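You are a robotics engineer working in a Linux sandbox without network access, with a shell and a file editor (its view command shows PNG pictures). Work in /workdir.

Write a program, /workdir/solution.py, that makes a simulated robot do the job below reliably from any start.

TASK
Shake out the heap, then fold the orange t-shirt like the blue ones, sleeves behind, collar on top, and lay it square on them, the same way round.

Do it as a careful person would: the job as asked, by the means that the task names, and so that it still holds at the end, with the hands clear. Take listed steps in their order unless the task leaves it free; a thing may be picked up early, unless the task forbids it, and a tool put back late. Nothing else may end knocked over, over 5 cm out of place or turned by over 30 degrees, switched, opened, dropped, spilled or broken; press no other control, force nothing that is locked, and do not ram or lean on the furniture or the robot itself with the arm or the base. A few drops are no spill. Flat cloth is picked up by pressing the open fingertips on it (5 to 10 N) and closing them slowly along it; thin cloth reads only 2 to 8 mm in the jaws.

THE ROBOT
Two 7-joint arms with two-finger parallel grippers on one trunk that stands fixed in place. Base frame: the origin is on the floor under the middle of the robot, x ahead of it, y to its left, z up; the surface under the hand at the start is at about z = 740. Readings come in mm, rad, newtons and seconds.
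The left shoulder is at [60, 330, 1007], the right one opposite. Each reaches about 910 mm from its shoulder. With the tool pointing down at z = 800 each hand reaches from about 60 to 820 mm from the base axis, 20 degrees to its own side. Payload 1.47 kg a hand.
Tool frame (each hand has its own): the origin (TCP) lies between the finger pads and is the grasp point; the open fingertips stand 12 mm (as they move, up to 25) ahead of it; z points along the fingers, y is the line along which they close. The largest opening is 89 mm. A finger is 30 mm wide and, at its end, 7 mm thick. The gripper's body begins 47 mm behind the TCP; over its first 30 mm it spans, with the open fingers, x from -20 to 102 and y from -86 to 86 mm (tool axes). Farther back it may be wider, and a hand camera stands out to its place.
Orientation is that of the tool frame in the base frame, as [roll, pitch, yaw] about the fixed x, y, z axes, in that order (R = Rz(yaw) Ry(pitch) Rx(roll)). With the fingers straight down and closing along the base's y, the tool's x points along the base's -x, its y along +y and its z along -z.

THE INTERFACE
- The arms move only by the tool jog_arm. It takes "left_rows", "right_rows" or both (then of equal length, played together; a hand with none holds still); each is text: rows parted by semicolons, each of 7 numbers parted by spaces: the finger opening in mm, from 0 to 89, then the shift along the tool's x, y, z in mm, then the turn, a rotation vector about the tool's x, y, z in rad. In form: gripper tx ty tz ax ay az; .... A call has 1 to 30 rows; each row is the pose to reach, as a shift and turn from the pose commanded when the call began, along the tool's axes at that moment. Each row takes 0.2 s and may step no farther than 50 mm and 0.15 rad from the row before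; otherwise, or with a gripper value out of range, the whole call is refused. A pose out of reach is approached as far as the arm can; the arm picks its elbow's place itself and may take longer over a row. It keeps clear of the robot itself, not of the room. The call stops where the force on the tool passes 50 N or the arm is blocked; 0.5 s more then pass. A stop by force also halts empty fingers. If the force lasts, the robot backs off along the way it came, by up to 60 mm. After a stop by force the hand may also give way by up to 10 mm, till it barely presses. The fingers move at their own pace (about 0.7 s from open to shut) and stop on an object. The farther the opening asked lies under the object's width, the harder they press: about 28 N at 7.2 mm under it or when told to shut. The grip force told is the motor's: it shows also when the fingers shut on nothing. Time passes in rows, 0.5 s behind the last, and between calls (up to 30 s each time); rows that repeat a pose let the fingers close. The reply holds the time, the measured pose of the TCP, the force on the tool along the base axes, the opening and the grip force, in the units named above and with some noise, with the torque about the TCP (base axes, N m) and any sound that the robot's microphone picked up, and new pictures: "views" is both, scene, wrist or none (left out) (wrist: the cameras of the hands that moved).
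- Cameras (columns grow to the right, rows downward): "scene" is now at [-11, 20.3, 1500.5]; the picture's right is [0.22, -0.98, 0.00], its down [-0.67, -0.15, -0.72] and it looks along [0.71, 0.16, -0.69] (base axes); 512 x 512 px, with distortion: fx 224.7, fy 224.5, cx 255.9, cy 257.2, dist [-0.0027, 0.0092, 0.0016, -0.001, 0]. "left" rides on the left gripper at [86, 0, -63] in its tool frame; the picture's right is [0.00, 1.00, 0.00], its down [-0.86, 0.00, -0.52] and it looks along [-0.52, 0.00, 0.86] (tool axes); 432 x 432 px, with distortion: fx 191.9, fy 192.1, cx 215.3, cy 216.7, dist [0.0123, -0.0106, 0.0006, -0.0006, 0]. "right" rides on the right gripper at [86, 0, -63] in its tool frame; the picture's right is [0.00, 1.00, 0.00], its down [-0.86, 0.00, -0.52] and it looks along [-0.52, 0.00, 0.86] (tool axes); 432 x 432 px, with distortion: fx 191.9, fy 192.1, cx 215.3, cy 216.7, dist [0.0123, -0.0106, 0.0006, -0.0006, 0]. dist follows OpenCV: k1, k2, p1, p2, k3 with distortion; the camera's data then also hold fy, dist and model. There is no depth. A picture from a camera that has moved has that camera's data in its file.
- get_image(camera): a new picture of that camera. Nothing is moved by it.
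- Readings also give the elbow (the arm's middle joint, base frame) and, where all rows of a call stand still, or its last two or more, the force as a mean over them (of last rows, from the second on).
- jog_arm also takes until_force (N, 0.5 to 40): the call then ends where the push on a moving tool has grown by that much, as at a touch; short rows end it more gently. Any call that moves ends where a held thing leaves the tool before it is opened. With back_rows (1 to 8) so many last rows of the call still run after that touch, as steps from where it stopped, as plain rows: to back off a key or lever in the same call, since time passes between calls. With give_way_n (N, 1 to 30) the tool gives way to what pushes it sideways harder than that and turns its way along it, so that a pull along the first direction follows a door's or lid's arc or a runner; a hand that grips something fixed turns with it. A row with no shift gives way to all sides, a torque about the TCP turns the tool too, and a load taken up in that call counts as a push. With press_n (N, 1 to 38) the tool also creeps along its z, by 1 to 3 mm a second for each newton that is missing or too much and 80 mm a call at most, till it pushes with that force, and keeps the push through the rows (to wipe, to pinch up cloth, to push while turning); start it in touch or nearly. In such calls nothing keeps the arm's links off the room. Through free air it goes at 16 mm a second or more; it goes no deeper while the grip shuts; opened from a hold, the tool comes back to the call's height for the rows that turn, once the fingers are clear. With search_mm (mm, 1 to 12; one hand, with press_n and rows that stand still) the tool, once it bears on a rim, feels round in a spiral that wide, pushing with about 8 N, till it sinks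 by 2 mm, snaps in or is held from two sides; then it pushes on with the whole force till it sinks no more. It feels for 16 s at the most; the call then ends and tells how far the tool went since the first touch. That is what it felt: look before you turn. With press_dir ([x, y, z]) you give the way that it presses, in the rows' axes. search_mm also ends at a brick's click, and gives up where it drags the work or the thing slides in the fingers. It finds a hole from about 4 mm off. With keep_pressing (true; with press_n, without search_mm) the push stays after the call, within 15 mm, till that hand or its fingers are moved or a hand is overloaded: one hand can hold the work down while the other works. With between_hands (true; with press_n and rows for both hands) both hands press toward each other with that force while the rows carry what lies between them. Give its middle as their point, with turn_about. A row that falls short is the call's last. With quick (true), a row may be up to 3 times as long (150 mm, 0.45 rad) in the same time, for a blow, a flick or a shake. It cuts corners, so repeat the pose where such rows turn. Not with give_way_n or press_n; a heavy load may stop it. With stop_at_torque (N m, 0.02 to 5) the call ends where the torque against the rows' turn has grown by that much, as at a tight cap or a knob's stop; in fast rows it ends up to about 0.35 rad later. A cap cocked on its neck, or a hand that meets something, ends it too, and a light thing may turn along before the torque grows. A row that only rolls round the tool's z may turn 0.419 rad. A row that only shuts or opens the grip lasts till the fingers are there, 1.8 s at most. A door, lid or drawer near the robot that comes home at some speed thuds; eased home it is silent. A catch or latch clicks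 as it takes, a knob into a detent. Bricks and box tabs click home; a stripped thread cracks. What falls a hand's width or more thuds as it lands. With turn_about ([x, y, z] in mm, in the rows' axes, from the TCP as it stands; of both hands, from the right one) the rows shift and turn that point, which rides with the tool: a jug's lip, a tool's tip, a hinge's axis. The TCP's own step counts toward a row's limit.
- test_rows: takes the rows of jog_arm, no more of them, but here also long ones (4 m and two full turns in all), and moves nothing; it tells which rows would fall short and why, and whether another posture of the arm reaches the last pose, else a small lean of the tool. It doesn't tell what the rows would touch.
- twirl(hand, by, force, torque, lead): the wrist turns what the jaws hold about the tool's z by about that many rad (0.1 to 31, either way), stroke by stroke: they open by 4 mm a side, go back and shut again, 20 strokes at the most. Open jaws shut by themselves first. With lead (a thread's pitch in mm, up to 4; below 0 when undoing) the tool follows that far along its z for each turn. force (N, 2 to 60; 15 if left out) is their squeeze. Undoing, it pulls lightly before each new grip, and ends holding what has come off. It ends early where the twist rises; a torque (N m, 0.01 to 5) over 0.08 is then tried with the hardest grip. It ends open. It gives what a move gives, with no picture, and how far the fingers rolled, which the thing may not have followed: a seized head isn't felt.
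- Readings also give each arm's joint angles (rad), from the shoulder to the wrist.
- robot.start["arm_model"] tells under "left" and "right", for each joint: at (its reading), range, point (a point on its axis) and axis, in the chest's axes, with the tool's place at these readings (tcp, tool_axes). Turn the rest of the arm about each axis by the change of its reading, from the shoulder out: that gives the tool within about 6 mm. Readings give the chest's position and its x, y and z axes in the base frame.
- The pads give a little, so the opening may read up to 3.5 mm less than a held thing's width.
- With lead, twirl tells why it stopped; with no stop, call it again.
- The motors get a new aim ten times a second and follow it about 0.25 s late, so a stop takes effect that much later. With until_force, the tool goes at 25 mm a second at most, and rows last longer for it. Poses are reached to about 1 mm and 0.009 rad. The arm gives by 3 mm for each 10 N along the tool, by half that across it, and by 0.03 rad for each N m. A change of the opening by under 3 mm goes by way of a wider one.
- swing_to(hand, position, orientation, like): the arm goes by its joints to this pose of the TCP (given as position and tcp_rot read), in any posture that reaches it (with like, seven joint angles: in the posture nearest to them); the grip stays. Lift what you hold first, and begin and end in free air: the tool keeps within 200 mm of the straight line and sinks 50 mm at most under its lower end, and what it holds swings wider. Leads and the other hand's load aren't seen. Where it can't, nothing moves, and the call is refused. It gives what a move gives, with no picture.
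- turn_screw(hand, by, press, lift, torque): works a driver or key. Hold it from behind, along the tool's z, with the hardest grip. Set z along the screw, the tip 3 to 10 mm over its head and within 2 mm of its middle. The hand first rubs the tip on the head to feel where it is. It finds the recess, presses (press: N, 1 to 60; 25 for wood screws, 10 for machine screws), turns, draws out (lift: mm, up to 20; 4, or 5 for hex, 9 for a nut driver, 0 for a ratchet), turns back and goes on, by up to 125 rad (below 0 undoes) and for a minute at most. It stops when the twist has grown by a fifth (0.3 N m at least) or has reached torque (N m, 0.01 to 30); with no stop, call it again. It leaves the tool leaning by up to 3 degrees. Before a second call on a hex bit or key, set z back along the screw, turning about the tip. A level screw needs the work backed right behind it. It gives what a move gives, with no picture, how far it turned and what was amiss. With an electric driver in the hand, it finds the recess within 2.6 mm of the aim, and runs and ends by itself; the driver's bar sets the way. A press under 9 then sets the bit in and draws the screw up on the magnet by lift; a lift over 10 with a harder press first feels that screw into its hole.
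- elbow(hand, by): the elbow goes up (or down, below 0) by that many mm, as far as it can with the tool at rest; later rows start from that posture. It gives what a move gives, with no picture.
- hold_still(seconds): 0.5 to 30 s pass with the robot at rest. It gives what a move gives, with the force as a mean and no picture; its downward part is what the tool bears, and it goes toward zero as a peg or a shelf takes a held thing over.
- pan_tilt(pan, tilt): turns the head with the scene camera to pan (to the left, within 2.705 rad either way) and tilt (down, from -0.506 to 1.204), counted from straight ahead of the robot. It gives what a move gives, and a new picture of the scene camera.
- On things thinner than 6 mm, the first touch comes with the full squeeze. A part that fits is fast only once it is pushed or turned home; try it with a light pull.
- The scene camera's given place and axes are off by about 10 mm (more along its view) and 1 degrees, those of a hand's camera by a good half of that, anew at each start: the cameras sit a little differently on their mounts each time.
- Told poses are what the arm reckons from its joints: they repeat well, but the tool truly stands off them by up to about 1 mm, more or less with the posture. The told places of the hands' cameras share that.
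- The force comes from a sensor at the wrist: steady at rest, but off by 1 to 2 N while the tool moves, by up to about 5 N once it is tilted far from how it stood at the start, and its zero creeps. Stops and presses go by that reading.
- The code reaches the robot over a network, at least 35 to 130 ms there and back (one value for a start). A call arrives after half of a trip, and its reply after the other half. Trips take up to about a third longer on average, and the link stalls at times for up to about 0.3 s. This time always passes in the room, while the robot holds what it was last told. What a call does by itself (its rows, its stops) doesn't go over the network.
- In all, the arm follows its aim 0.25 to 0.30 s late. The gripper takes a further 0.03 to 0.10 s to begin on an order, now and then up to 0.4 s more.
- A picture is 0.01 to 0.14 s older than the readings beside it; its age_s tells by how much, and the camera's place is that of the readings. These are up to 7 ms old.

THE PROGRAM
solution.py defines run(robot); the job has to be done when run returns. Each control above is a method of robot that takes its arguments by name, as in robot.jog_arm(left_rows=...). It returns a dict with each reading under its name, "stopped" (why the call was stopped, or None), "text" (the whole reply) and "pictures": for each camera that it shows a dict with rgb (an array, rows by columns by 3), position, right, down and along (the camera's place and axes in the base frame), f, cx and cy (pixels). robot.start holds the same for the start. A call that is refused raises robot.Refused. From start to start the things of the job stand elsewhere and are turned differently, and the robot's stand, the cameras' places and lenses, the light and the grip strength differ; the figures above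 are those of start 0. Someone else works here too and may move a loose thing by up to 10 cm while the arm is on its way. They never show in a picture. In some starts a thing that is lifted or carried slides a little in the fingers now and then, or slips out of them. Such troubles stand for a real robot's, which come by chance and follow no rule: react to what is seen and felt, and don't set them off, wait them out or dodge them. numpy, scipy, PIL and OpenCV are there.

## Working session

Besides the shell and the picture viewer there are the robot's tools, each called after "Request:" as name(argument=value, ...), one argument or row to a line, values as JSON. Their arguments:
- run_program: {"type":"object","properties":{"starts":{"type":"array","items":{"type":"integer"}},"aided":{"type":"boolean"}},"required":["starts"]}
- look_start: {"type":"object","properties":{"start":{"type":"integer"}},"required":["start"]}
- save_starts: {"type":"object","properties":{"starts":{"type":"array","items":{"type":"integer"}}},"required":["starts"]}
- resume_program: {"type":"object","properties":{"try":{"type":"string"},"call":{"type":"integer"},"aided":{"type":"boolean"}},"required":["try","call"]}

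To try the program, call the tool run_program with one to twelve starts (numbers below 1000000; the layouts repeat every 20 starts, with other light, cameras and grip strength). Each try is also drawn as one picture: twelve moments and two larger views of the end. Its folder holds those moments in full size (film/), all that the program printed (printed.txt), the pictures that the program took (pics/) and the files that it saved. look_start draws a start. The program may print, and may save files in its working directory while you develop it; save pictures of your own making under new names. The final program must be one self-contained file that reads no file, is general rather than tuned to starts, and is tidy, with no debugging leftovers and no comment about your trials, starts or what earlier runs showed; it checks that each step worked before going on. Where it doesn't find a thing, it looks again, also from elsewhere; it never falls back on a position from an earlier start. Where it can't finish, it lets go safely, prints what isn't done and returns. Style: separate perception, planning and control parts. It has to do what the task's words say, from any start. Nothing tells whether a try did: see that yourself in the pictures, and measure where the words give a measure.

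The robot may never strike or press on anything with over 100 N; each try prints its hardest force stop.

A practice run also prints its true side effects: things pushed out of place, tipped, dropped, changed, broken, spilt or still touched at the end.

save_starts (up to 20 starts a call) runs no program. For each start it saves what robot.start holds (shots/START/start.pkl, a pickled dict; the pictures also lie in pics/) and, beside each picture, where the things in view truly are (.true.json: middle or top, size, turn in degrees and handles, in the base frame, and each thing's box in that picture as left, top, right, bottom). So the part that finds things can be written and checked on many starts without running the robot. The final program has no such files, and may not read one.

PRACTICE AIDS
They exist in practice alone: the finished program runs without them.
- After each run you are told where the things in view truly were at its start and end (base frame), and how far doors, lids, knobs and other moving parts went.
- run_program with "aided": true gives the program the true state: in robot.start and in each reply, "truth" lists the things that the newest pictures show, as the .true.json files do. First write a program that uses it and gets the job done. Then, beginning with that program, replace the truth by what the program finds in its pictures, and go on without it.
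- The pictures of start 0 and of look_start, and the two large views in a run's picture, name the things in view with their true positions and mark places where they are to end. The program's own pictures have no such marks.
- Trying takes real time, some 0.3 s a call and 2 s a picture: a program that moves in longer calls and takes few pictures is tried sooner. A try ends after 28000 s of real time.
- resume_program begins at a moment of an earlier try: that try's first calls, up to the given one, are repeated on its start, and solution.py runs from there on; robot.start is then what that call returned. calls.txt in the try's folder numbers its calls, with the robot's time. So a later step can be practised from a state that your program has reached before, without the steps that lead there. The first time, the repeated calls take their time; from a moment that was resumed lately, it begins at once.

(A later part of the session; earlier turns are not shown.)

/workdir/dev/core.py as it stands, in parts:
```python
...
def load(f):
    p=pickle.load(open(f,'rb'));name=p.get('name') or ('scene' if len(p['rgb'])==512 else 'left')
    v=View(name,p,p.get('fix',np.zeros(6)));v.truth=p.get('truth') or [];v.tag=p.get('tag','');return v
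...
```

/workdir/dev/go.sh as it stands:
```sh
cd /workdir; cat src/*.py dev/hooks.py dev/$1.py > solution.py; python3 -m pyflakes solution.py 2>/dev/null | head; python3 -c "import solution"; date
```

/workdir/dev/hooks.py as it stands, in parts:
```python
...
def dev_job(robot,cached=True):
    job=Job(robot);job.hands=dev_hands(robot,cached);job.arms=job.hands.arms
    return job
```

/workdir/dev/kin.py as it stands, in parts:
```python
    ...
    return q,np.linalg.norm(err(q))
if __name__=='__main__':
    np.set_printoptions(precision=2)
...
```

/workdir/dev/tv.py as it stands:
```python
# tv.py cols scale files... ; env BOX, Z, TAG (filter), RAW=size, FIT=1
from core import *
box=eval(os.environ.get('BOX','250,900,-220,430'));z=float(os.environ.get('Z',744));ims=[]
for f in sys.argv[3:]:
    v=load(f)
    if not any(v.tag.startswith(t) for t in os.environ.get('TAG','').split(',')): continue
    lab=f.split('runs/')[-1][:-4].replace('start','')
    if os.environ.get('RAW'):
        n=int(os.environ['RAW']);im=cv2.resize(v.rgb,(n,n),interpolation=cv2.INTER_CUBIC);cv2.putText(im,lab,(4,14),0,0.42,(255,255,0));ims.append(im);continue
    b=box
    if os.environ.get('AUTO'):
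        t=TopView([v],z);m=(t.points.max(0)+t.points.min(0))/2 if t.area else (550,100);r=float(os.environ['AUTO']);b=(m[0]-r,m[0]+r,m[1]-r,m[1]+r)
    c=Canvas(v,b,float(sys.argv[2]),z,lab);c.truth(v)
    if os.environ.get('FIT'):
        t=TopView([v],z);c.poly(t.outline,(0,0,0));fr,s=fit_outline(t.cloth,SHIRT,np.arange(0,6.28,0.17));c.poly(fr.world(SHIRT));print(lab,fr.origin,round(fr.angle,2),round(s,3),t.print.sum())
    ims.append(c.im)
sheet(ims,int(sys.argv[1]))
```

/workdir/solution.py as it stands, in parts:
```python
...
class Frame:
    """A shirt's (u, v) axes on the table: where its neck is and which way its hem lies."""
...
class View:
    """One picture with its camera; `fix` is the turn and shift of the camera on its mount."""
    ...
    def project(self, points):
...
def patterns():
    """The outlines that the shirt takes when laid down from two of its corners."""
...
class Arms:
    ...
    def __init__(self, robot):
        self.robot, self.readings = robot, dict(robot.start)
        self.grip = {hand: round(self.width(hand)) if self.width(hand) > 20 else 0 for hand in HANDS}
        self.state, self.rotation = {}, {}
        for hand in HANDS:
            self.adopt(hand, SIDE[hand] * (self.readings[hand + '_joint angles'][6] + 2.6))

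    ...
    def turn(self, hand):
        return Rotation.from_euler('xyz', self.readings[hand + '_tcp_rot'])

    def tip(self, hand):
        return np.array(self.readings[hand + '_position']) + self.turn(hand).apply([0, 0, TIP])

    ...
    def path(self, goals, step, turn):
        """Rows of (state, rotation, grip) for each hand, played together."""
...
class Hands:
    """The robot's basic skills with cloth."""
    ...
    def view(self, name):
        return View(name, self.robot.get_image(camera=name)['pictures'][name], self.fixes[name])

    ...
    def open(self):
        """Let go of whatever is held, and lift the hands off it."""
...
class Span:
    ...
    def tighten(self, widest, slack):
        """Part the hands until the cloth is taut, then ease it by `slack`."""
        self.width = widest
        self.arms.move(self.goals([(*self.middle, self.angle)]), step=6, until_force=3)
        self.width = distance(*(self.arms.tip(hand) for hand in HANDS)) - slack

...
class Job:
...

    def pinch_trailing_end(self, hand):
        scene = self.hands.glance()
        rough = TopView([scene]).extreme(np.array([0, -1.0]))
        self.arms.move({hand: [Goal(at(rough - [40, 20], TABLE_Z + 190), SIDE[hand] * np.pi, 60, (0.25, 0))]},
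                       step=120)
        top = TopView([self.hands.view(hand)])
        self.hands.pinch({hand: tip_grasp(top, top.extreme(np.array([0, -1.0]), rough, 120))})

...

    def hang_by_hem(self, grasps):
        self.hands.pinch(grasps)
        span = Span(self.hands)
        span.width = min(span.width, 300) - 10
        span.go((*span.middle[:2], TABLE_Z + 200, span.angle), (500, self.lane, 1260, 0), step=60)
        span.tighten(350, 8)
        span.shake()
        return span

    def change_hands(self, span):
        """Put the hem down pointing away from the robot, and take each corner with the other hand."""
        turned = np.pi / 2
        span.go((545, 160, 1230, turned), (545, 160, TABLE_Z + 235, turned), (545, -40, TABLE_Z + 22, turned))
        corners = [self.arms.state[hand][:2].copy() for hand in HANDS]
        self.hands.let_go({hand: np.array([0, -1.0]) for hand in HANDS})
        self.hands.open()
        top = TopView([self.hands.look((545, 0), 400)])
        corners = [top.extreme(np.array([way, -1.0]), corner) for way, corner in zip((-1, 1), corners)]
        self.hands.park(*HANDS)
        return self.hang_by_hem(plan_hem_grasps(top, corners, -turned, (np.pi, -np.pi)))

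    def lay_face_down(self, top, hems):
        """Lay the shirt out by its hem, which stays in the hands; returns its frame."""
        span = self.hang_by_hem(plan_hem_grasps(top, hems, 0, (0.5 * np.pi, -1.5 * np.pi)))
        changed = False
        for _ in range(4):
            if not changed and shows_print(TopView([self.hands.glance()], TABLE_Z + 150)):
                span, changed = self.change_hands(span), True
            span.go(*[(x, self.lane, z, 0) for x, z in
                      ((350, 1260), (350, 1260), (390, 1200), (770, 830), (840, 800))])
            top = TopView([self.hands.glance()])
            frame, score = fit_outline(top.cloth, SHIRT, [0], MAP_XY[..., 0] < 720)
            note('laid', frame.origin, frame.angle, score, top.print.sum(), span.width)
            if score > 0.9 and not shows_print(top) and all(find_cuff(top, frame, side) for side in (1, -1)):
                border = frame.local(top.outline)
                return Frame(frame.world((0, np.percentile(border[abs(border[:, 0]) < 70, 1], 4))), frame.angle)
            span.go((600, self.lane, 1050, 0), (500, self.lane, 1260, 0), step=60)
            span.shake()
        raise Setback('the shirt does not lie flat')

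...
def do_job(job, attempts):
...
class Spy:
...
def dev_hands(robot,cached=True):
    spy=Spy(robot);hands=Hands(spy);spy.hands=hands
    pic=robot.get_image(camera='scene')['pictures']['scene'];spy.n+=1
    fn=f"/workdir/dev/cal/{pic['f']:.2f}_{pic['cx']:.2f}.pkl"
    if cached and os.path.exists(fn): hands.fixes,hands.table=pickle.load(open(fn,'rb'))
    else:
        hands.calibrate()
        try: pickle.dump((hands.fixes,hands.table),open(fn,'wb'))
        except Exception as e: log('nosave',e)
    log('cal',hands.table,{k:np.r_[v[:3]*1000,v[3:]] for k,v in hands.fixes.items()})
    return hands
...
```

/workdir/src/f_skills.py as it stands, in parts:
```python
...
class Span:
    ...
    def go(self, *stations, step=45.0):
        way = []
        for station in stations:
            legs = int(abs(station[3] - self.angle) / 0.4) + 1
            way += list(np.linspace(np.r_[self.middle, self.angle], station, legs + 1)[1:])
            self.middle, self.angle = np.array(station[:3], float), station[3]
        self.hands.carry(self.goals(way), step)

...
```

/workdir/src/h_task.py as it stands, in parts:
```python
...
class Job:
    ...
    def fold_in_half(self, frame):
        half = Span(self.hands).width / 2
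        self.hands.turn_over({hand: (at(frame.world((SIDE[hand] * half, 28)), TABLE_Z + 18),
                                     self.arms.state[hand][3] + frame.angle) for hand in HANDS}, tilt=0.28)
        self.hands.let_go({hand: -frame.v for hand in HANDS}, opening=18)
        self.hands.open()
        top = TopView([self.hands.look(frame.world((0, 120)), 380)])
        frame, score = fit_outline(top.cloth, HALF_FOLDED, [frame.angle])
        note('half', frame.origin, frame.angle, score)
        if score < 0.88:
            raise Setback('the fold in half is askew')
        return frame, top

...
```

```bash
cd /workdir; cat > dev/fake.py <<'E'
# dry run of solution.py: kinematic robot, scripted pictures
import pickle,sys,os,json,numpy as np,cv2
from scipy.spatial.transform import Rotation as Rot
sys.path.insert(0,'/workdir');sys.path.insert(0,'/workdir/dev')
import solution as S
IK=os.environ.get('IK')
if IK: import kin
class Fake:
    class Refused(Exception): pass
    def __init__(s,i=0):
        s.start=pickle.load(open(f'/workdir/shots/{i}/start.pkl','rb'));s.s=dict(s.start);s.n=0;s.prints=int(os.environ.get('PRINT',1));s.last=''
        t=json.load(open(f'/workdir/shots/{i}/pics/000_scene.true.json'))['things'];p=max([q for q in t if 'folded' in q['name']],key=lambda q:q['centre'][2])
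        s.pile=S.Frame(p['centre'][:2],np.radians(p['yaw']+90));s.lane=max(100,s.pile.world([(107,122),(107,-122)])[:,1].max()+300)
    def rep(s): return dict(s.s,text='',stopped=None)
    def pan_tilt(s,**k): return s.rep()
    def hold_still(s,**k): return s.rep()
    def swing_to(s,hand,position,orientation,like):
        s.s[hand+'_position']=position;s.s[hand+'_tcp_rot']=orientation
        if IK:
            R=Rot.from_euler('xyz',orientation);s.s[hand+'_joint angles']=list(kin.ik(hand,np.array(position)+R.apply([0,0,25]),R,like)[0])
        return s.rep()
    def world(s):
        f=sys._getframe();st=[]
        while f: st.append(f.f_code.co_name);f=f.f_back
        R=lambda a,b,c,d:np.array([(a,c),(b,c),(b,d),(a,d)],float);P=list(S.patterns());pr=None;L=s.lane
        if 'survey' in st and s.last!='survey': s.n+=1
        s.last='survey' if 'survey' in st else ''
        if 'change_hands' in st: poly=R(395,695,-60,200)
        elif 'stack' in st or 'place' in st: poly=R(410,655,L-106,L+106)
        elif 'fold' in st: poly=S.Frame((410,L),0).world(S.HALF_FOLDED)
        elif 'lay_face_down' in st and 'hang_by_hem' not in st:
            poly=S.Frame((410,L),0).world(S.SHIRT)
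            if s.prints: s.prints-=1;pr=R(520,600,L-50,L+50)
        elif 'pinch_trailing_end' in st: poly=np.array([(500,80),(560,300),(440,300)],float)
        elif s.n<=1: poly=np.array([(420,20),(600,60),(560,190),(430,170)],float)
        elif s.n==2: poly=S.Frame((490,L+170),-0.85).world(P[-4][0])
        else: poly=S.Frame((850,L+40),np.pi).world(P[1][0])
        return poly,pr
    def get_image(s,camera):
        p=dict(s.start['pictures'][camera])
        if camera!='scene':
            R=Rot.from_euler('xyz',s.s[camera+'_tcp_rot']);p.update(position=np.array(s.s[camera+'_position'])+R.apply([86,0,-63]),right=R.apply([0,1,0]),down=R.apply([-0.855,0,-0.518]),along=R.apply([-0.518,0,0.855]))
        v=S.View(camera,p);im=np.zeros_like(p['rgb']);im[:]=(60,110,80)
        def fill(P,z,c):
            P=np.vstack([np.linspace(a,b,20) for a,b in zip(P,np.roll(P,-1,0))]);cv2.fillPoly(im,[v.project(np.c_[P,np.full(len(P),z)]).round().astype(np.int32)],c)
        fill(s.pile.world([(-122,-107),(-122,107),(122,107),(122,-107)])[:, :],776,(50,80,160)) if 0 else None
        fill(s.pile.world([(-107,-118),(-107,118),(107,118),(107,-118)]),776,(50,80,160));fill(s.pile.world([(-52,-65),(-52,-10),(52,-10),(52,-65)]),780,(220,220,220))
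        poly,pr=s.world();fill(poly,744,(200,110,50))
        if pr is not None: fill(pr,744,(220,220,220))
        p['rgb']=im
        return dict(s.rep(),pictures={camera:p})
    def jog_arm(s,**k):
        f=3 if k.get('quick') else 1;txt=''
        for h in('left','right'):
            if h+'_rows' not in k: continue
            rows=np.array([[float(v) for v in r.split()] for r in k[h+'_rows'].split(';')]);assert len(rows)<=30
            pp=np.zeros(3);pr=Rot.identity();R0=Rot.from_euler('xyz',s.s[h+'_tcp_rot']);q=np.array(s.s[h+'_joint angles'])
            if 'until_force' in k: rows=rows[:max(1,len(rows)*2//5)]
            for r in rows:
                R=Rot.from_rotvec(r[4:]);assert np.linalg.norm(r[1:4]-pp)<=50*f,('step',r);assert (pr.inv()*R).magnitude()<=0.15*f,('turn',(pr.inv()*R).magnitude());assert 0<=r[0]<=89
                pp=r[1:4];pr=R
                if IK:
                    q,e=kin.ik(h,np.array(s.s[h+'_position'])+R0.apply(pp)+(R0*R).apply([0,0,25]),R0*R,q,12);lim=np.array(kin.M[h]['range'])
                    if e>0.01 or (q<lim[:,0]).any() or (q>lim[:,1]).any() or q[5]<0.1: txt=f'!!! {h} {q.round(2)} e{e:.3f}'
            s.s[h+'_joint angles']=list(q)
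            s.s[h+'_position']=list(np.array(s.s[h+'_position'])+R0.apply(pp));s.s[h+'_tcp_rot']=list((R0*pr).as_euler('xyz'));s.s[h+'_width']=max(rows[-1,0],4)
        s.s['time_s']+=len(rows)*.2+.6
        return dict(s.rep(),text=txt,stopped='force' if 'until_force' in k else None)
if __name__=='__main__':
    os.system('rm -rf /tmp/f');os.makedirs('/tmp/f');os.chdir('/tmp/f')
    def cal(self): self.table=np.array([296,1090,-693,505.])
    S.Hands.calibrate=cal
    f=Fake(int(sys.argv[1]));j=S.Job(f);spy=S.Spy(f);j.hands=S.Hands(spy);spy.hands=j.hands;j.arms=j.hands.arms
    S.do_job(j,1)
E
sh dev/go.sh full; time IK=1 python3 dev/fake.py 5; grep -E 'NOTE|!!!' /tmp/f/log.txt | cut -c1-330; tail -1 /tmp/f/log.txt | cut -c1-100
```

```text
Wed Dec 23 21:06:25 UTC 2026
NOTE lie Lie(score=0, hems=None, cuffs=None) 22884.0
NOTE lie Lie(score=np.float64(0.990255376344086), hems=None, cuffs=[array([366.5,  89.5]), array([744.5, 421.5])]) 118792.0
NOTE lie Lie(score=np.float64(0.9919975965477686), hems=[array([364.7,  24.7]), array([365.5, 366.5])], cuffs=None) 146340.0
NOTE laid [408.5 157.7] 0.001 0.982 0 287.565
86 [10s sim 120.0] turn_over/fold_in_half/fold l:[436, 298, 758] w4 F[0.0, 0.0, 0.0] j[ 0.5 -0.  -0.5  2.8 -0.2  0.   1.8] r:[436, 14, 758] w4 F[0.0, 0.0, 0.0] j[ 0.2  0.4  0.6  2.2 -0.9  0.5 -0.1] !!! left [ 0.5 -0.  -0.5  2.8 -0.2  0.   1.8] e0.000
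87 [10s sim 121.6] let_go/fold_in_half/fold l:[396, 298, 803] w18.0 F[0.0, 0.0, 0.0] j[ 0.4 -0.4 -0.4  2.9 -0.5  0.3  2. ] r:[396, 14, 803] w18.0 F[0.0, 0.0, 0.0] j[ 0.1  0.2  0.7  2.3 -0.7  0.6 -0.2] !!! left [ 0.4 -0.1 -0.4  2.9 -0.5  0.1  2.1] e0.000
NOTE half [409.6 157.5] -0.002 0.994
NOTE pile [ 755.4 -235.6] -2.599 (np.float64(215.68955002980405), np.float64(237.6283905791619), np.float64(781.094911016057)) packet [410.9 158.2] -0.002 (np.float64(210.15716637421104), np.float64(242.1220273721612), np.float64(0.996154382064541))
NOTE final [[-331.7  -66.7]
137 [13s sim 182.8] park/stack/do_job r:[400, -400, 1050] w40.0 F[0.0, 0.0, 0.0] j[-0.7 -0.5  0.4  2
real	0m13.452s
user	0m13.386s
sys	0m0.368s
```

```bash
cd /workdir; grep -c change_hands /tmp/f/log.txt; cd dev; python3 kin.py
```

```text
14
760 250  0.48/3.0  0.23/3.2 -0.13/3.4 -1.03/3.4 -1.93/3.2
760 300  0.46/2.9  0.16/3.0 -0.22/3.2 -0.82/3.3 -1.54/3.2
760 350  0.48/2.7  0.17/2.9 -0.21/3.0 -0.70/3.1 -1.28/3.1
760 400  0.52/2.5  0.20/2.7 -0.17/2.8 -0.61/3.0 -1.10/3.0
760 450  0.57/2.3  0.25/2.5 -0.11/2.7 -0.51/2.8 -0.96/2.8
760 500  0.64/2.1  0.31/2.3 -0.04/2.5 -0.43/2.6 -0.83/2.7
760 550  0.72/1.9  0.39/2.1  0.04/2.3 -0.34/2.4 -0.72/2.5
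760 600  0.82/1.7  0.48/1.9  0.12/2.1 -0.24/2.3 -0.61/2.3
800 250  0.69/3.0  0.53/3.2  0.43/3.4    x     -0.34/3.7
800 300  0.63/2.8  0.39/3.0  0.10/3.2 -0.36/3.3 -1.22/3.3
800 350  0.62/2.7  0.35/2.8  0.02/3.0 -0.42/3.2 -1.03/3.2
800 400  0.64/2.5  0.35/2.7  0.01/2.9 -0.40/3.0 -0.90/3.0
800 450  0.68/2.3  0.38/2.5  0.04/2.7 -0.35/2.8 -0.80/2.9
800 500  0.74/2.1  0.42/2.3  0.08/2.5 -0.29/2.6 -0.70/2.7
800 550  0.82/1.9  0.49/2.1  0.14/2.3 -0.22/2.5 -0.61/2.6
800 600  0.91/1.6  0.56/1.9  0.21/2.1 -0.15/2.3 -0.52/2.4
900 250  1.12/2.8  1.01/3.0  0.96/3.2  1.13/3.4    x    
900 300  1.02/2.7  0.85/2.9  0.68/3.0  0.55/3.2  0.64/3.5
900 350  0.98/2.5  0.75/2.7  0.52/2.9  0.26/3.1 -0.09/3.3
900 400  0.96/2.4  0.71/2.6  0.44/2.8  0.12/2.9 -0.27/3.1
900 450  0.97/2.2  0.70/2.4  0.40/2.6  0.07/2.8 -0.32/2.9
900 500  1.01/2.0  0.71/2.2  0.40/2.4  0.06/2.6 -0.32/2.8
900 550  1.06/1.8  0.75/2.0  0.42/2.3  0.08/2.4 -0.29/2.6
900 600  1.14/1.5  0.81/1.8  0.47/2.1  0.12/2.3 -0.25/2.4
1000 250  1.42/2.5  1.29/2.7  1.19/2.8  1.12/3.0  1.14/3.2
1000 300  1.34/2.4  1.17/2.6  1.01/2.8  0.86/3.0  0.75/3.1
1000 350  1.28/2.3  1.08/2.5  0.87/2.7  0.66/2.9  0.44/3.1
1000 400  1.26/2.1  1.02/2.4  0.78/2.6  0.53/2.8  0.24/2.9
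1000 450  1.26/2.0  1.00/2.2  0.73/2.4  0.44/2.6  0.12/2.8
1000 500  1.28/1.8  1.00/2.0  0.71/2.3  0.40/2.5  0.06/2.7
1000 550  1.33/1.6  1.02/1.8  0.71/2.1  0.39/2.3  0.04/2.5
1000 600  1.41/1.3  1.07/1.6  0.74/1.9  0.40/2.1  0.05/2.3
```

```bash
cd /workdir; sed -i 's/for hand in HANDS}, tilt=0.28)/for hand in HANDS}, tilt=0.24)/' src/h_task.py; cat > dev/full.py <<'E'
def run(robot):
    do_job(dev_job(robot),1)
E
sh dev/go.sh full
```

```text
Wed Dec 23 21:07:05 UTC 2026
```

Request:
run_program(
  starts=[100,101,102,103,104,105,106,107,108,109,110,111],
  aided=true,
)

```text
start 100: the program ran to its end; ended at 45 s after 39 calls; force stops 0; side effects: none; picture: runs/020_start100/film.png
truly, at the start (base frame, mm): orange club t-shirt middle [505.0, 71.0, 777.0], its own corners (two of the hem, then the upper outer ends) [[517.0, 3.0, 742.0], [487.0, 48.0, 742.0], [495.0, 181.0, 741.0], [568.0, 57.0, 745.0]], the middle of its top edge [512.0, 107.0, 797.0], 16% lying open; folded club t-shirt middle [642.0, -403.0, 771.0], turned -92.0 degrees; folded club t-shirt middle [648.0, -403.0, 750.0], turned -93.0 degrees
truly, at the end (base frame, mm): orange club t-shirt middle [488.0, 230.0, 756.0], its own corners (two of the hem, then the upper outer ends) [[469.0, 52.0, 741.0], [476.0, 190.0, 743.0], [466.0, 468.0, 748.0], [534.0, 34.0, 750.0]], the middle of its top edge [513.0, 284.0, 741.0], 34% lying open; folded club t-shirt middle [642.0, -403.0, 771.0], turned -92.0 degrees; folded club t-shirt middle [648.0, -403.0, 750.0], turned -93.0 degrees
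Setback: the fingers did not get the cloth.
Not done: the orange t-shirt is not folded on the pile.

start 101: the program ran to its end; ended at 181 s after 106 calls; force stops 0; side effects: none; picture: runs/020_start101/film.png
truly, at the start (base frame, mm): orange club t-shirt middle [504.0, 93.0, 775.0], its own corners (two of the hem, then the upper outer ends) [[423.0, 98.0, 742.0], [499.0, 116.0, 741.0], [521.0, -5.0, 741.0], [443.0, 166.0, 744.0]], the middle of its top edge [595.0, 40.0, 741.0], 17% lying open; folded club t-shirt middle [623.0, -328.0, 771.0], turned -70.0 degrees; folded club t-shirt middle [630.0, -321.0, 750.0], turned -72.0 degrees
truly, at the end (base frame, mm): orange club t-shirt middle [509.0, 97.0, 746.0], its own corners (two of the hem, then the upper outer ends) [[389.0, 264.0, 755.0], [403.0, -64.0, 750.0], [495.0, -65.0, 741.0], [505.0, 260.0, 741.0]], the middle of its top edge [390.0, 100.0, 742.0], 51% lying open; folded club t-shirt middle [623.0, -328.0, 771.0], turned -70.0 degrees; folded club t-shirt middle [630.0, -321.0, 750.0], turned -72.0 degrees
Setback: the fold in half is askew.
Not done: the orange t-shirt is not folded on the pile.

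start 102: the program ran to its end; ended at 172 s after 103 calls; force stops 0; side effects: none; picture: runs/020_start102/film.png
truly, at the start (base frame, mm): orange club t-shirt middle [505.0, 71.0, 777.0], its own corners (two of the hem, then the upper outer ends) [[517.0, 3.0, 742.0], [487.0, 48.0, 742.0], [495.0, 181.0, 741.0], [568.0, 57.0, 745.0]], the middle of its top edge [512.0, 107.0, 797.0], 16% lying open; folded club t-shirt middle [542.0, -481.0, 771.0], turned -73.0 degrees; folded club t-shirt middle [549.0, -471.0, 750.0], turned -75.0 degrees
truly, at the end (base frame, mm): orange club t-shirt middle [560.0, 103.0, 759.0], its own corners (two of the hem, then the upper outer ends) [[614.0, 255.0, 781.0], [532.0, -29.0, 811.0], [573.0, -80.0, 741.0], [578.0, 269.0, 741.0]], the middle of its top edge [526.0, 89.0, 742.0], 29% lying open; folded club t-shirt middle [542.0, -481.0, 771.0], turned -73.0 degrees; folded club t-shirt middle [549.0, -471.0, 750.0], turned -75.0 degrees
Setback: the shirt does not lie flat.
Not done: the orange t-shirt is not folded on the pile.

start 103: the program ran to its end; ended at 205 s after 117 calls; force stops 0; side effects: none; picture: runs/020_start103/film.png
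truly, at the start (base frame, mm): orange club t-shirt middle [485.0, 95.0, 777.0], its own corners (two of the hem, then the upper outer ends) [[473.0, 163.0, 742.0], [503.0, 119.0, 742.0], [495.0, -14.0, 741.0], [422.0, 109.0, 745.0]], the middle of its top edge [478.0, 59.0, 797.0], 16% lying open; folded club t-shirt middle [610.0, -345.0, 771.0], turned -62.0 degrees; folded club t-shirt middle [615.0, -340.0, 750.0], turned -63.0 degrees
truly, at the end (base frame, mm): orange club t-shirt middle [556.0, 100.0, 760.0], its own corners (two of the hem, then the upper outer ends) [[582.0, -71.0, 799.0], [508.0, 253.0, 802.0], [572.0, 261.0, 742.0], [596.0, -67.0, 741.0]], the middle of its top edge [549.0, 112.0, 742.0], 26% lying open; folded club t-shirt middle [610.0, -345.0, 771.0], turned -62.0 degrees; folded club t-shirt middle [615.0, -340.0, 750.0], turned -63.0 degrees
Setback: the shirt does not lie flat.
Not done: the orange t-shirt is not folded on the pile.

start 104: the program ran to its end; ended at 164 s after 99 calls; force stops 0; side effects: none; picture: runs/020_start104/film.png
truly, at the start (base frame, mm): orange club t-shirt middle [505.0, 71.0, 777.0], its own corners (two of the hem, then the upper outer ends) [[517.0, 3.0, 742.0], [487.0, 48.0, 742.0], [495.0, 181.0, 741.0], [568.0, 57.0, 745.0]], the middle of its top edge [512.0, 107.0, 797.0], 16% lying open
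truly, at the end (base frame, mm): orange club t-shirt middle [655.0, 105.0, 748.0], its own corners (two of the hem, then the upper outer ends) [[521.0, 323.0, 742.0], [696.0, 351.0, 744.0], [643.0, -2.0, 752.0], [530.0, -5.0, 742.0]], the middle of its top edge [745.0, -69.0, 742.0], 64% lying open; folded club t-shirt middle [649.0, -477.0, 771.0], turned -109.0 degrees; folded club t-shirt middle [655.0, -478.0, 750.0], turned -111.0 degrees
Setback: the shirt does not shake out.
Not done: the orange t-shirt is not folded on the pile.

start 105: the program ran to its end; ended at 213 s after 115 calls; force stops 0; side effects: none; picture: runs/020_start105/film.png
truly, at the start (base frame, mm): orange club t-shirt middle [505.0, 71.0, 777.0], its own corners (two of the hem, then the upper outer ends) [[517.0, 3.0, 742.0], [487.0, 48.0, 742.0], [495.0, 181.0, 741.0], [568.0, 57.0, 745.0]], the middle of its top edge [512.0, 107.0, 797.0], 16% lying open; folded club t-shirt middle [654.0, -297.0, 771.0], turned -59.0 degrees; folded club t-shirt middle [659.0, -292.0, 750.0], turned -60.0 degrees
truly, at the end (base frame, mm): orange club t-shirt middle [555.0, 140.0, 760.0], its own corners (two of the hem, then the upper outer ends) [[558.0, -25.0, 778.0], [552.0, 305.0, 821.0], [581.0, 314.0, 741.0], [596.0, -31.0, 741.0]], the middle of its top edge [544.0, 139.0, 742.0], 26% lying open; folded club t-shirt middle [654.0, -297.0, 771.0], turned -59.0 degrees; folded club t-shirt middle [659.0, -292.0, 750.0], turned -60.0 degrees
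Setback: the shirt does not lie flat.
Not done: the orange t-shirt is not folded on the pile.

start 106: the program ran to its end; ended at 123 s after 79 calls; force stops 0; side effects: none; picture: runs/020_start106/film.png
truly, at the start (base frame, mm): orange club t-shirt middle [505.0, 71.0, 777.0], its own corners (two of the hem, then the upper outer ends) [[517.0, 3.0, 742.0], [487.0, 48.0, 742.0], [495.0, 181.0, 741.0], [568.0, 57.0, 745.0]], the middle of its top edge [512.0, 107.0, 797.0], 16% lying open; folded club t-shirt middle [484.0, -407.0, 771.0], turned -84.0 degrees; folded club t-shirt middle [494.0, -401.0, 750.0], turned -86.0 degrees
truly, at the end (base frame, mm): orange club t-shirt middle [678.0, 147.0, 747.0], its own corners (two of the hem, then the upper outer ends) [[535.0, 347.0, 743.0], [497.0, 27.0, 741.0], [748.0, -130.0, 760.0], [729.0, 379.0, 744.0]], the middle of its top edge [666.0, 124.0, 746.0], 62% lying open; folded club t-shirt middle [484.0, -407.0, 771.0], turned -84.0 degrees; folded club t-shirt middle [494.0, -401.0, 750.0], turned -86.0 degrees
Setback: the fingers did not get the cloth.
Not done: the orange t-shirt is not folded on the pile.

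start 107: the program ran to its end; ended at 210 s after 115 calls; force stops 0; side effects: none; picture: runs/020_start107/film.png
truly, at the start (base frame, mm): orange club t-shirt middle [505.0, 71.0, 777.0], its own corners (two of the hem, then the upper outer ends) [[517.0, 3.0, 742.0], [487.0, 48.0, 742.0], [495.0, 181.0, 741.0], [568.0, 57.0, 745.0]], the middle of its top edge [512.0, 107.0, 797.0], 16% lying open; folded club t-shirt middle [485.0, -415.0, 771.0], turned -78.0 degrees; folded club t-shirt middle [493.0, -405.0, 750.0], turned -80.0 degrees
truly, at the end (base frame, mm): orange club t-shirt middle [552.0, 104.0, 759.0], its own corners (two of the hem, then the upper outer ends) [[604.0, -55.0, 773.0], [576.0, 251.0, 788.0], [572.0, 289.0, 741.0], [592.0, -78.0, 741.0]], the middle of its top edge [547.0, 109.0, 741.0], 25% lying open; folded club t-shirt middle [485.0, -415.0, 771.0], turned -78.0 degrees; folded club t-shirt middle [493.0, -405.0, 750.0], turned -80.0 degrees
Setback: the shirt does not lie flat.
Not done: the orange t-shirt is not folded on the pile.

start 108: the program ran to its end; ended at 233 s after 130 calls; force stops 0; side effects: none; picture: runs/020_start108/film.png
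truly, at the start (base frame, mm): orange club t-shirt middle [486.0, 73.0, 775.0], its own corners (two of the hem, then the upper outer ends) [[567.0, 69.0, 742.0], [491.0, 50.0, 741.0], [469.0, 171.0, 741.0], [547.0, 0.0, 744.0]], the middle of its top edge [395.0, 126.0, 741.0], 17% lying open; folded club t-shirt middle [496.0, -298.0, 771.0], turned -104.0 degrees; folded club t-shirt middle [503.0, -303.0, 750.0], turned -105.0 degrees
truly, at the end (base frame, mm): orange club t-shirt middle [549.0, 125.0, 766.0], its own corners (two of the hem, then the upper outer ends) [[567.0, 264.0, 799.0], [570.0, -28.0, 814.0], [574.0, -36.0, 741.0], [594.0, 281.0, 741.0]], the middle of its top edge [583.0, 127.0, 741.0], 25% lying open; folded club t-shirt middle [496.0, -298.0, 771.0], turned -104.0 degrees; folded club t-shirt middle [503.0, -303.0, 750.0], turned -105.0 degrees
Setback: the shirt does not lie flat.
Not done: the orange t-shirt is not folded on the pile.

start 109: the program ran to its end; ended at 26 s after 29 calls; force stops 0; side effects: none; picture: runs/020_start109/film.png
truly, at the start (base frame, mm): orange club t-shirt middle [486.0, 73.0, 775.0], its own corners (two of the hem, then the upper outer ends) [[567.0, 69.0, 742.0], [491.0, 50.0, 741.0], [469.0, 171.0, 741.0], [547.0, 0.0, 744.0]], the middle of its top edge [395.0, 126.0, 741.0], 17% lying open; folded club t-shirt middle [629.0, -395.0, 771.0], turned -104.0 degrees; folded club t-shirt middle [635.0, -400.0, 750.0], turned -106.0 degrees
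truly, at the end (base frame, mm): orange club t-shirt middle [560.0, -68.0, 758.0], its own corners (two of the hem, then the upper outer ends) [[458.0, -119.0, 742.0], [590.0, 19.0, 741.0], [515.0, -10.0, 741.0], [592.0, -246.0, 747.0]], the middle of its top edge [486.0, -61.0, 755.0], 29% lying open; folded club t-shirt middle [629.0, -395.0, 771.0], turned -104.0 degrees; folded club t-shirt middle [635.0, -400.0, 750.0], turned -106.0 degrees
Setback: the cloth slipped out of the fingers.
Not done: the orange t-shirt is not folded on the pile.

start 110: the program ran to its end; ended at 129 s after 80 calls; force stops 0; side effects: none; picture: runs/020_start110/film.png
truly, at the start (base frame, mm): orange club t-shirt middle [486.0, 73.0, 775.0], its own corners (two of the hem, then the upper outer ends) [[567.0, 69.0, 742.0], [491.0, 50.0, 741.0], [469.0, 171.0, 741.0], [547.0, 0.0, 744.0]], the middle of its top edge [395.0, 126.0, 741.0], 17% lying open; folded club t-shirt middle [606.0, -380.0, 771.0], turned -100.0 degrees; folded club t-shirt middle [612.0, -387.0, 750.0], turned -101.0 degrees
truly, at the end (base frame, mm): orange club t-shirt middle [576.0, 121.0, 746.0], its own corners (two of the hem, then the upper outer ends) [[390.0, 60.0, 742.0], [409.0, 327.0, 742.0], [765.0, 319.0, 752.0], [624.0, -38.0, 743.0]], the middle of its top edge [746.0, 55.0, 744.0], 79% lying open; folded club t-shirt middle [606.0, -380.0, 771.0], turned -100.0 degrees; folded club t-shirt middle [612.0, -387.0, 750.0], turned -101.0 degrees
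Setback: the fingers did not get the cloth.
Not done: the orange t-shirt is not folded on the pile.

start 111: the program ran to its end; ended at 182 s after 104 calls; force stops 0; side effects: none; picture: runs/020_start111/film.png
truly, at the start (base frame, mm): orange club t-shirt middle [505.0, 71.0, 777.0], its own corners (two of the hem, then the upper outer ends) [[517.0, 3.0, 742.0], [487.0, 48.0, 742.0], [495.0, 181.0, 741.0], [568.0, 57.0, 745.0]], the middle of its top edge [512.0, 107.0, 797.0], 16% lying open; folded club t-shirt middle [499.0, -374.0, 771.0], turned -114.0 degrees; folded club t-shirt middle [505.0, -372.0, 750.0], turned -115.0 degrees
truly, at the end (base frame, mm): orange club t-shirt middle [555.0, 101.0, 762.0], its own corners (two of the hem, then the upper outer ends) [[527.0, 270.0, 812.0], [538.0, -41.0, 823.0], [571.0, -66.0, 741.0], [566.0, 274.0, 741.0]], the middle of its top edge [521.0, 94.0, 742.0], 27% lying open; folded club t-shirt middle [499.0, -374.0, 771.0], turned -114.0 degrees; folded club t-shirt middle [505.0, -372.0, 750.0], turned -115.0 degrees
Setback: the shirt does not lie flat.
Not done: the orange t-shirt is not folded on the pile.
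```

```bash
cd /workdir; for d in runs/020_start*; do echo "== $d $(tail -1 $d/log.txt | cut -c1-25)"; grep -E 'NOTE' $d/log.txt | sed -E 's/np.float64//g; s/array//g; s/NOTE //; s/Lie\(score=\((0\....)[0-9]*\)/\1/' | cut -c1-130;  grep -c change_hands $d/log.txt; done; cd dev;  TAG=lay_face_down BOX=300,950,-200,430 python3 tv.py 6 2.4 $(for d in ../runs/020_start1{01,02,03,05,07,08,11}; do grep 'pic scene lay_face' $d/log.txt | awk -v d=$d '{printf "%s/%03d_scene.pkl\n",d,$1}' | tail -n 7 | head -100; done)
```

```text
== runs/020_start100 39 [203s sim 45.3] park/d
lie Lie(score=0, hems=None, cuffs=None) 32360.0
SETBACK the fingers did not get the cloth
0
== runs/020_start101 106 [819s sim 180.8] park
lie Lie(score=0, hems=None, cuffs=None) 31992.0
lie 0.809, hems=None, cuffs=[([ 762. , -134.9]), ([547.7, 313. ])]) 96952.0
lie 0.915, hems=[([502. , -44.9]), ([441.5, 291. ])], cuffs=None) 127332.0
laid [379.3  93.1] 0.008 0.932 5 344.658
half [382.5  88. ] 0.027 0.871
SETBACK the fold in half is askew
14
== runs/020_start102 103 [899s sim 171.6] park
lie Lie(score=0, hems=None, cuffs=None) 31660.0
lie 0.898, hems=None, cuffs=[([ 773. , -148.2]), ([468.5, 269. ])]) 119088.0
lie 0.878, hems=[([427.5,  -9. ]), ([434.7, 333.3])], cuffs=None) 134068.0
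laid [394.6  95.9] -0.005 0.864 1 340.762
laid [396.1  91.6] 0.006 0.853 0 340.762
laid [395.1  94.2] -0.012 0.855 0 340.762
laid [395.9  81.9] 0.041 0.836 0 340.762
SETBACK the shirt does not lie flat
0
== runs/020_start103 117 [950s sim 205.1] park
lie Lie(score=0, hems=None, cuffs=None) 31608.0
lie 0.913, hems=None, cuffs=[([ 801.3, -144. ]), ([451.2, 256. ])]) 132456.0
lie 0.872, hems=[([459. , -24.5]), ([449.5, 321. ])], cuffs=None) 132132.0
laid [372.6  98.5] -0.002 0.927 1006 344.212
laid [372.6  99.1] 0.003 0.927 1004 344.212
laid [372.3 101.8] -0.0 0.924 1025 344.212
laid [371.6 106.2] -0.014 0.924 1013 344.212
SETBACK the shirt does not lie flat
14
== runs/020_start104 99 [818s sim 164.2] park/
lie Lie(score=0, hems=None, cuffs=None) 32288.0
lie 0.873, hems=None, cuffs=[([ 803., -141.]), ([499., 219.])]) 102940.0
lie 0.845, hems=None, cuffs=[([801. , -97.2]), ([497.2, 196. ])]) 122368.0
lie 0.878, hems=None, cuffs=[([ 801. , -101.2]), ([488.2, 243. ])]) 99628.0
SETBACK the shirt does not shake out
0
== runs/020_start105 115 [1021s sim 213.2] par
lie Lie(score=0, hems=None, cuffs=None) 32432.0
lie 0.870, hems=None, cuffs=[([787., -97.]), ([498.2, 291.1])]) 113972.0
lie 0.934, hems=[([404.4,  20.8]), ([396.4, 373.6])], cuffs=None) 147880.0
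laid [371.8 155.2] -0.032 0.926 1166 342.511
laid [371.3 144.3] 0.017 0.929 1196 342.511
laid [372.3 141.6] 0.01 0.928 1118 342.511
laid [371.4 144.9] 0.008 0.927 1156 342.511
SETBACK the shirt does not lie flat
14
== runs/020_start106 79 [626s sim 123.3] park/
lie Lie(score=0, hems=None, cuffs=None) 32188.0
lie 0.887, hems=None, cuffs=[([ 795., -145.]), ([502., 265.])]) 122492.0
lie 0.874, hems=[([483.7,  23. ]), ([514. , 353.3])], cuffs=None) 117920.0
SETBACK the fingers did not get the cloth
0
== runs/020_start107 115 [977s sim 209.7] park
lie Lie(score=0, hems=None, cuffs=None) 32512.0
lie 0.865, hems=None, cuffs=[([ 773., -148.]), ([482.8, 189.1])]) 114260.0
lie 0.945, hems=[([385.5,  -2.5]), ([379.5, 346. ])], cuffs=None) 151992.0
laid [377.4 119.2] -0.052 0.926 1021 343.424
laid [371.8 118.6] -0.049 0.926 986 343.424
laid [371.4 107.2] 0.01 0.922 997 343.424
laid [371.3 123.3] -0.053 0.925 994 343.424
SETBACK the shirt does not lie flat
14
== runs/020_start108 130 [1054s sim 233.3] par
lie Lie(score=0, hems=None, cuffs=None) 31536.0
lie 0.806, hems=None, cuffs=[([775.5, 395.9]), ([419.1,  80. ])]) 140924.0
lie 0.853, hems=None, cuffs=[([752.2, -76.7]), ([526. , 253.5])]) 100280.0
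lie 0.892, hems=[([485.2,   8.4]), ([464. , 339.3])], cuffs=None) 128288.0
laid [390.5 133.1] -0.006 0.891 16 344.888
laid [388.6 130.4] 0.004 0.89 17 344.888
laid [386.4 130.9] -0.006 0.893 16 344.888
laid [387.6 128. ] -0.0 0.894 20 344.888
SETBACK the shirt does not lie flat
14
== runs/020_start109 29 [123s sim 26.0] park/d
lie Lie(score=0, hems=None, cuffs=None) 31924.0
SETBACK the cloth slipped out of the fingers
0
== runs/020_start110 80 [597s sim 129.3] park/
lie Lie(score=0, hems=None, cuffs=None) 32092.0
lie 0.785, hems=None, cuffs=[([ 790. , -136.8]), ([579.5,  76.5])]) 93256.0
lie 0.875, hems=[([350.6,  22. ]), ([399. , 348.5])], cuffs=None) 155308.0
SETBACK the fingers did not get the cloth
0
== runs/020_start111 104 [939s sim 181.7] park
lie Lie(score=0, hems=None, cuffs=None) 32516.0
lie 0.900, hems=None, cuffs=[([ 779. , -144.3]), ([477.6, 268.7])]) 122976.0
lie 0.889, hems=[([430.8, -19.6]), ([411.5, 324.5])], cuffs=None) 138704.0
laid [394.5  88.8] -0.004 0.859 2 339.271
laid [394.7  94. ] -0.005 0.843 2 339.271
laid [393.4 106.2] -0.044 0.828 0 339.271
laid [393.1  90.4] 0.024 0.813 0 339.271
SETBACK the shirt does not lie flat
0
```

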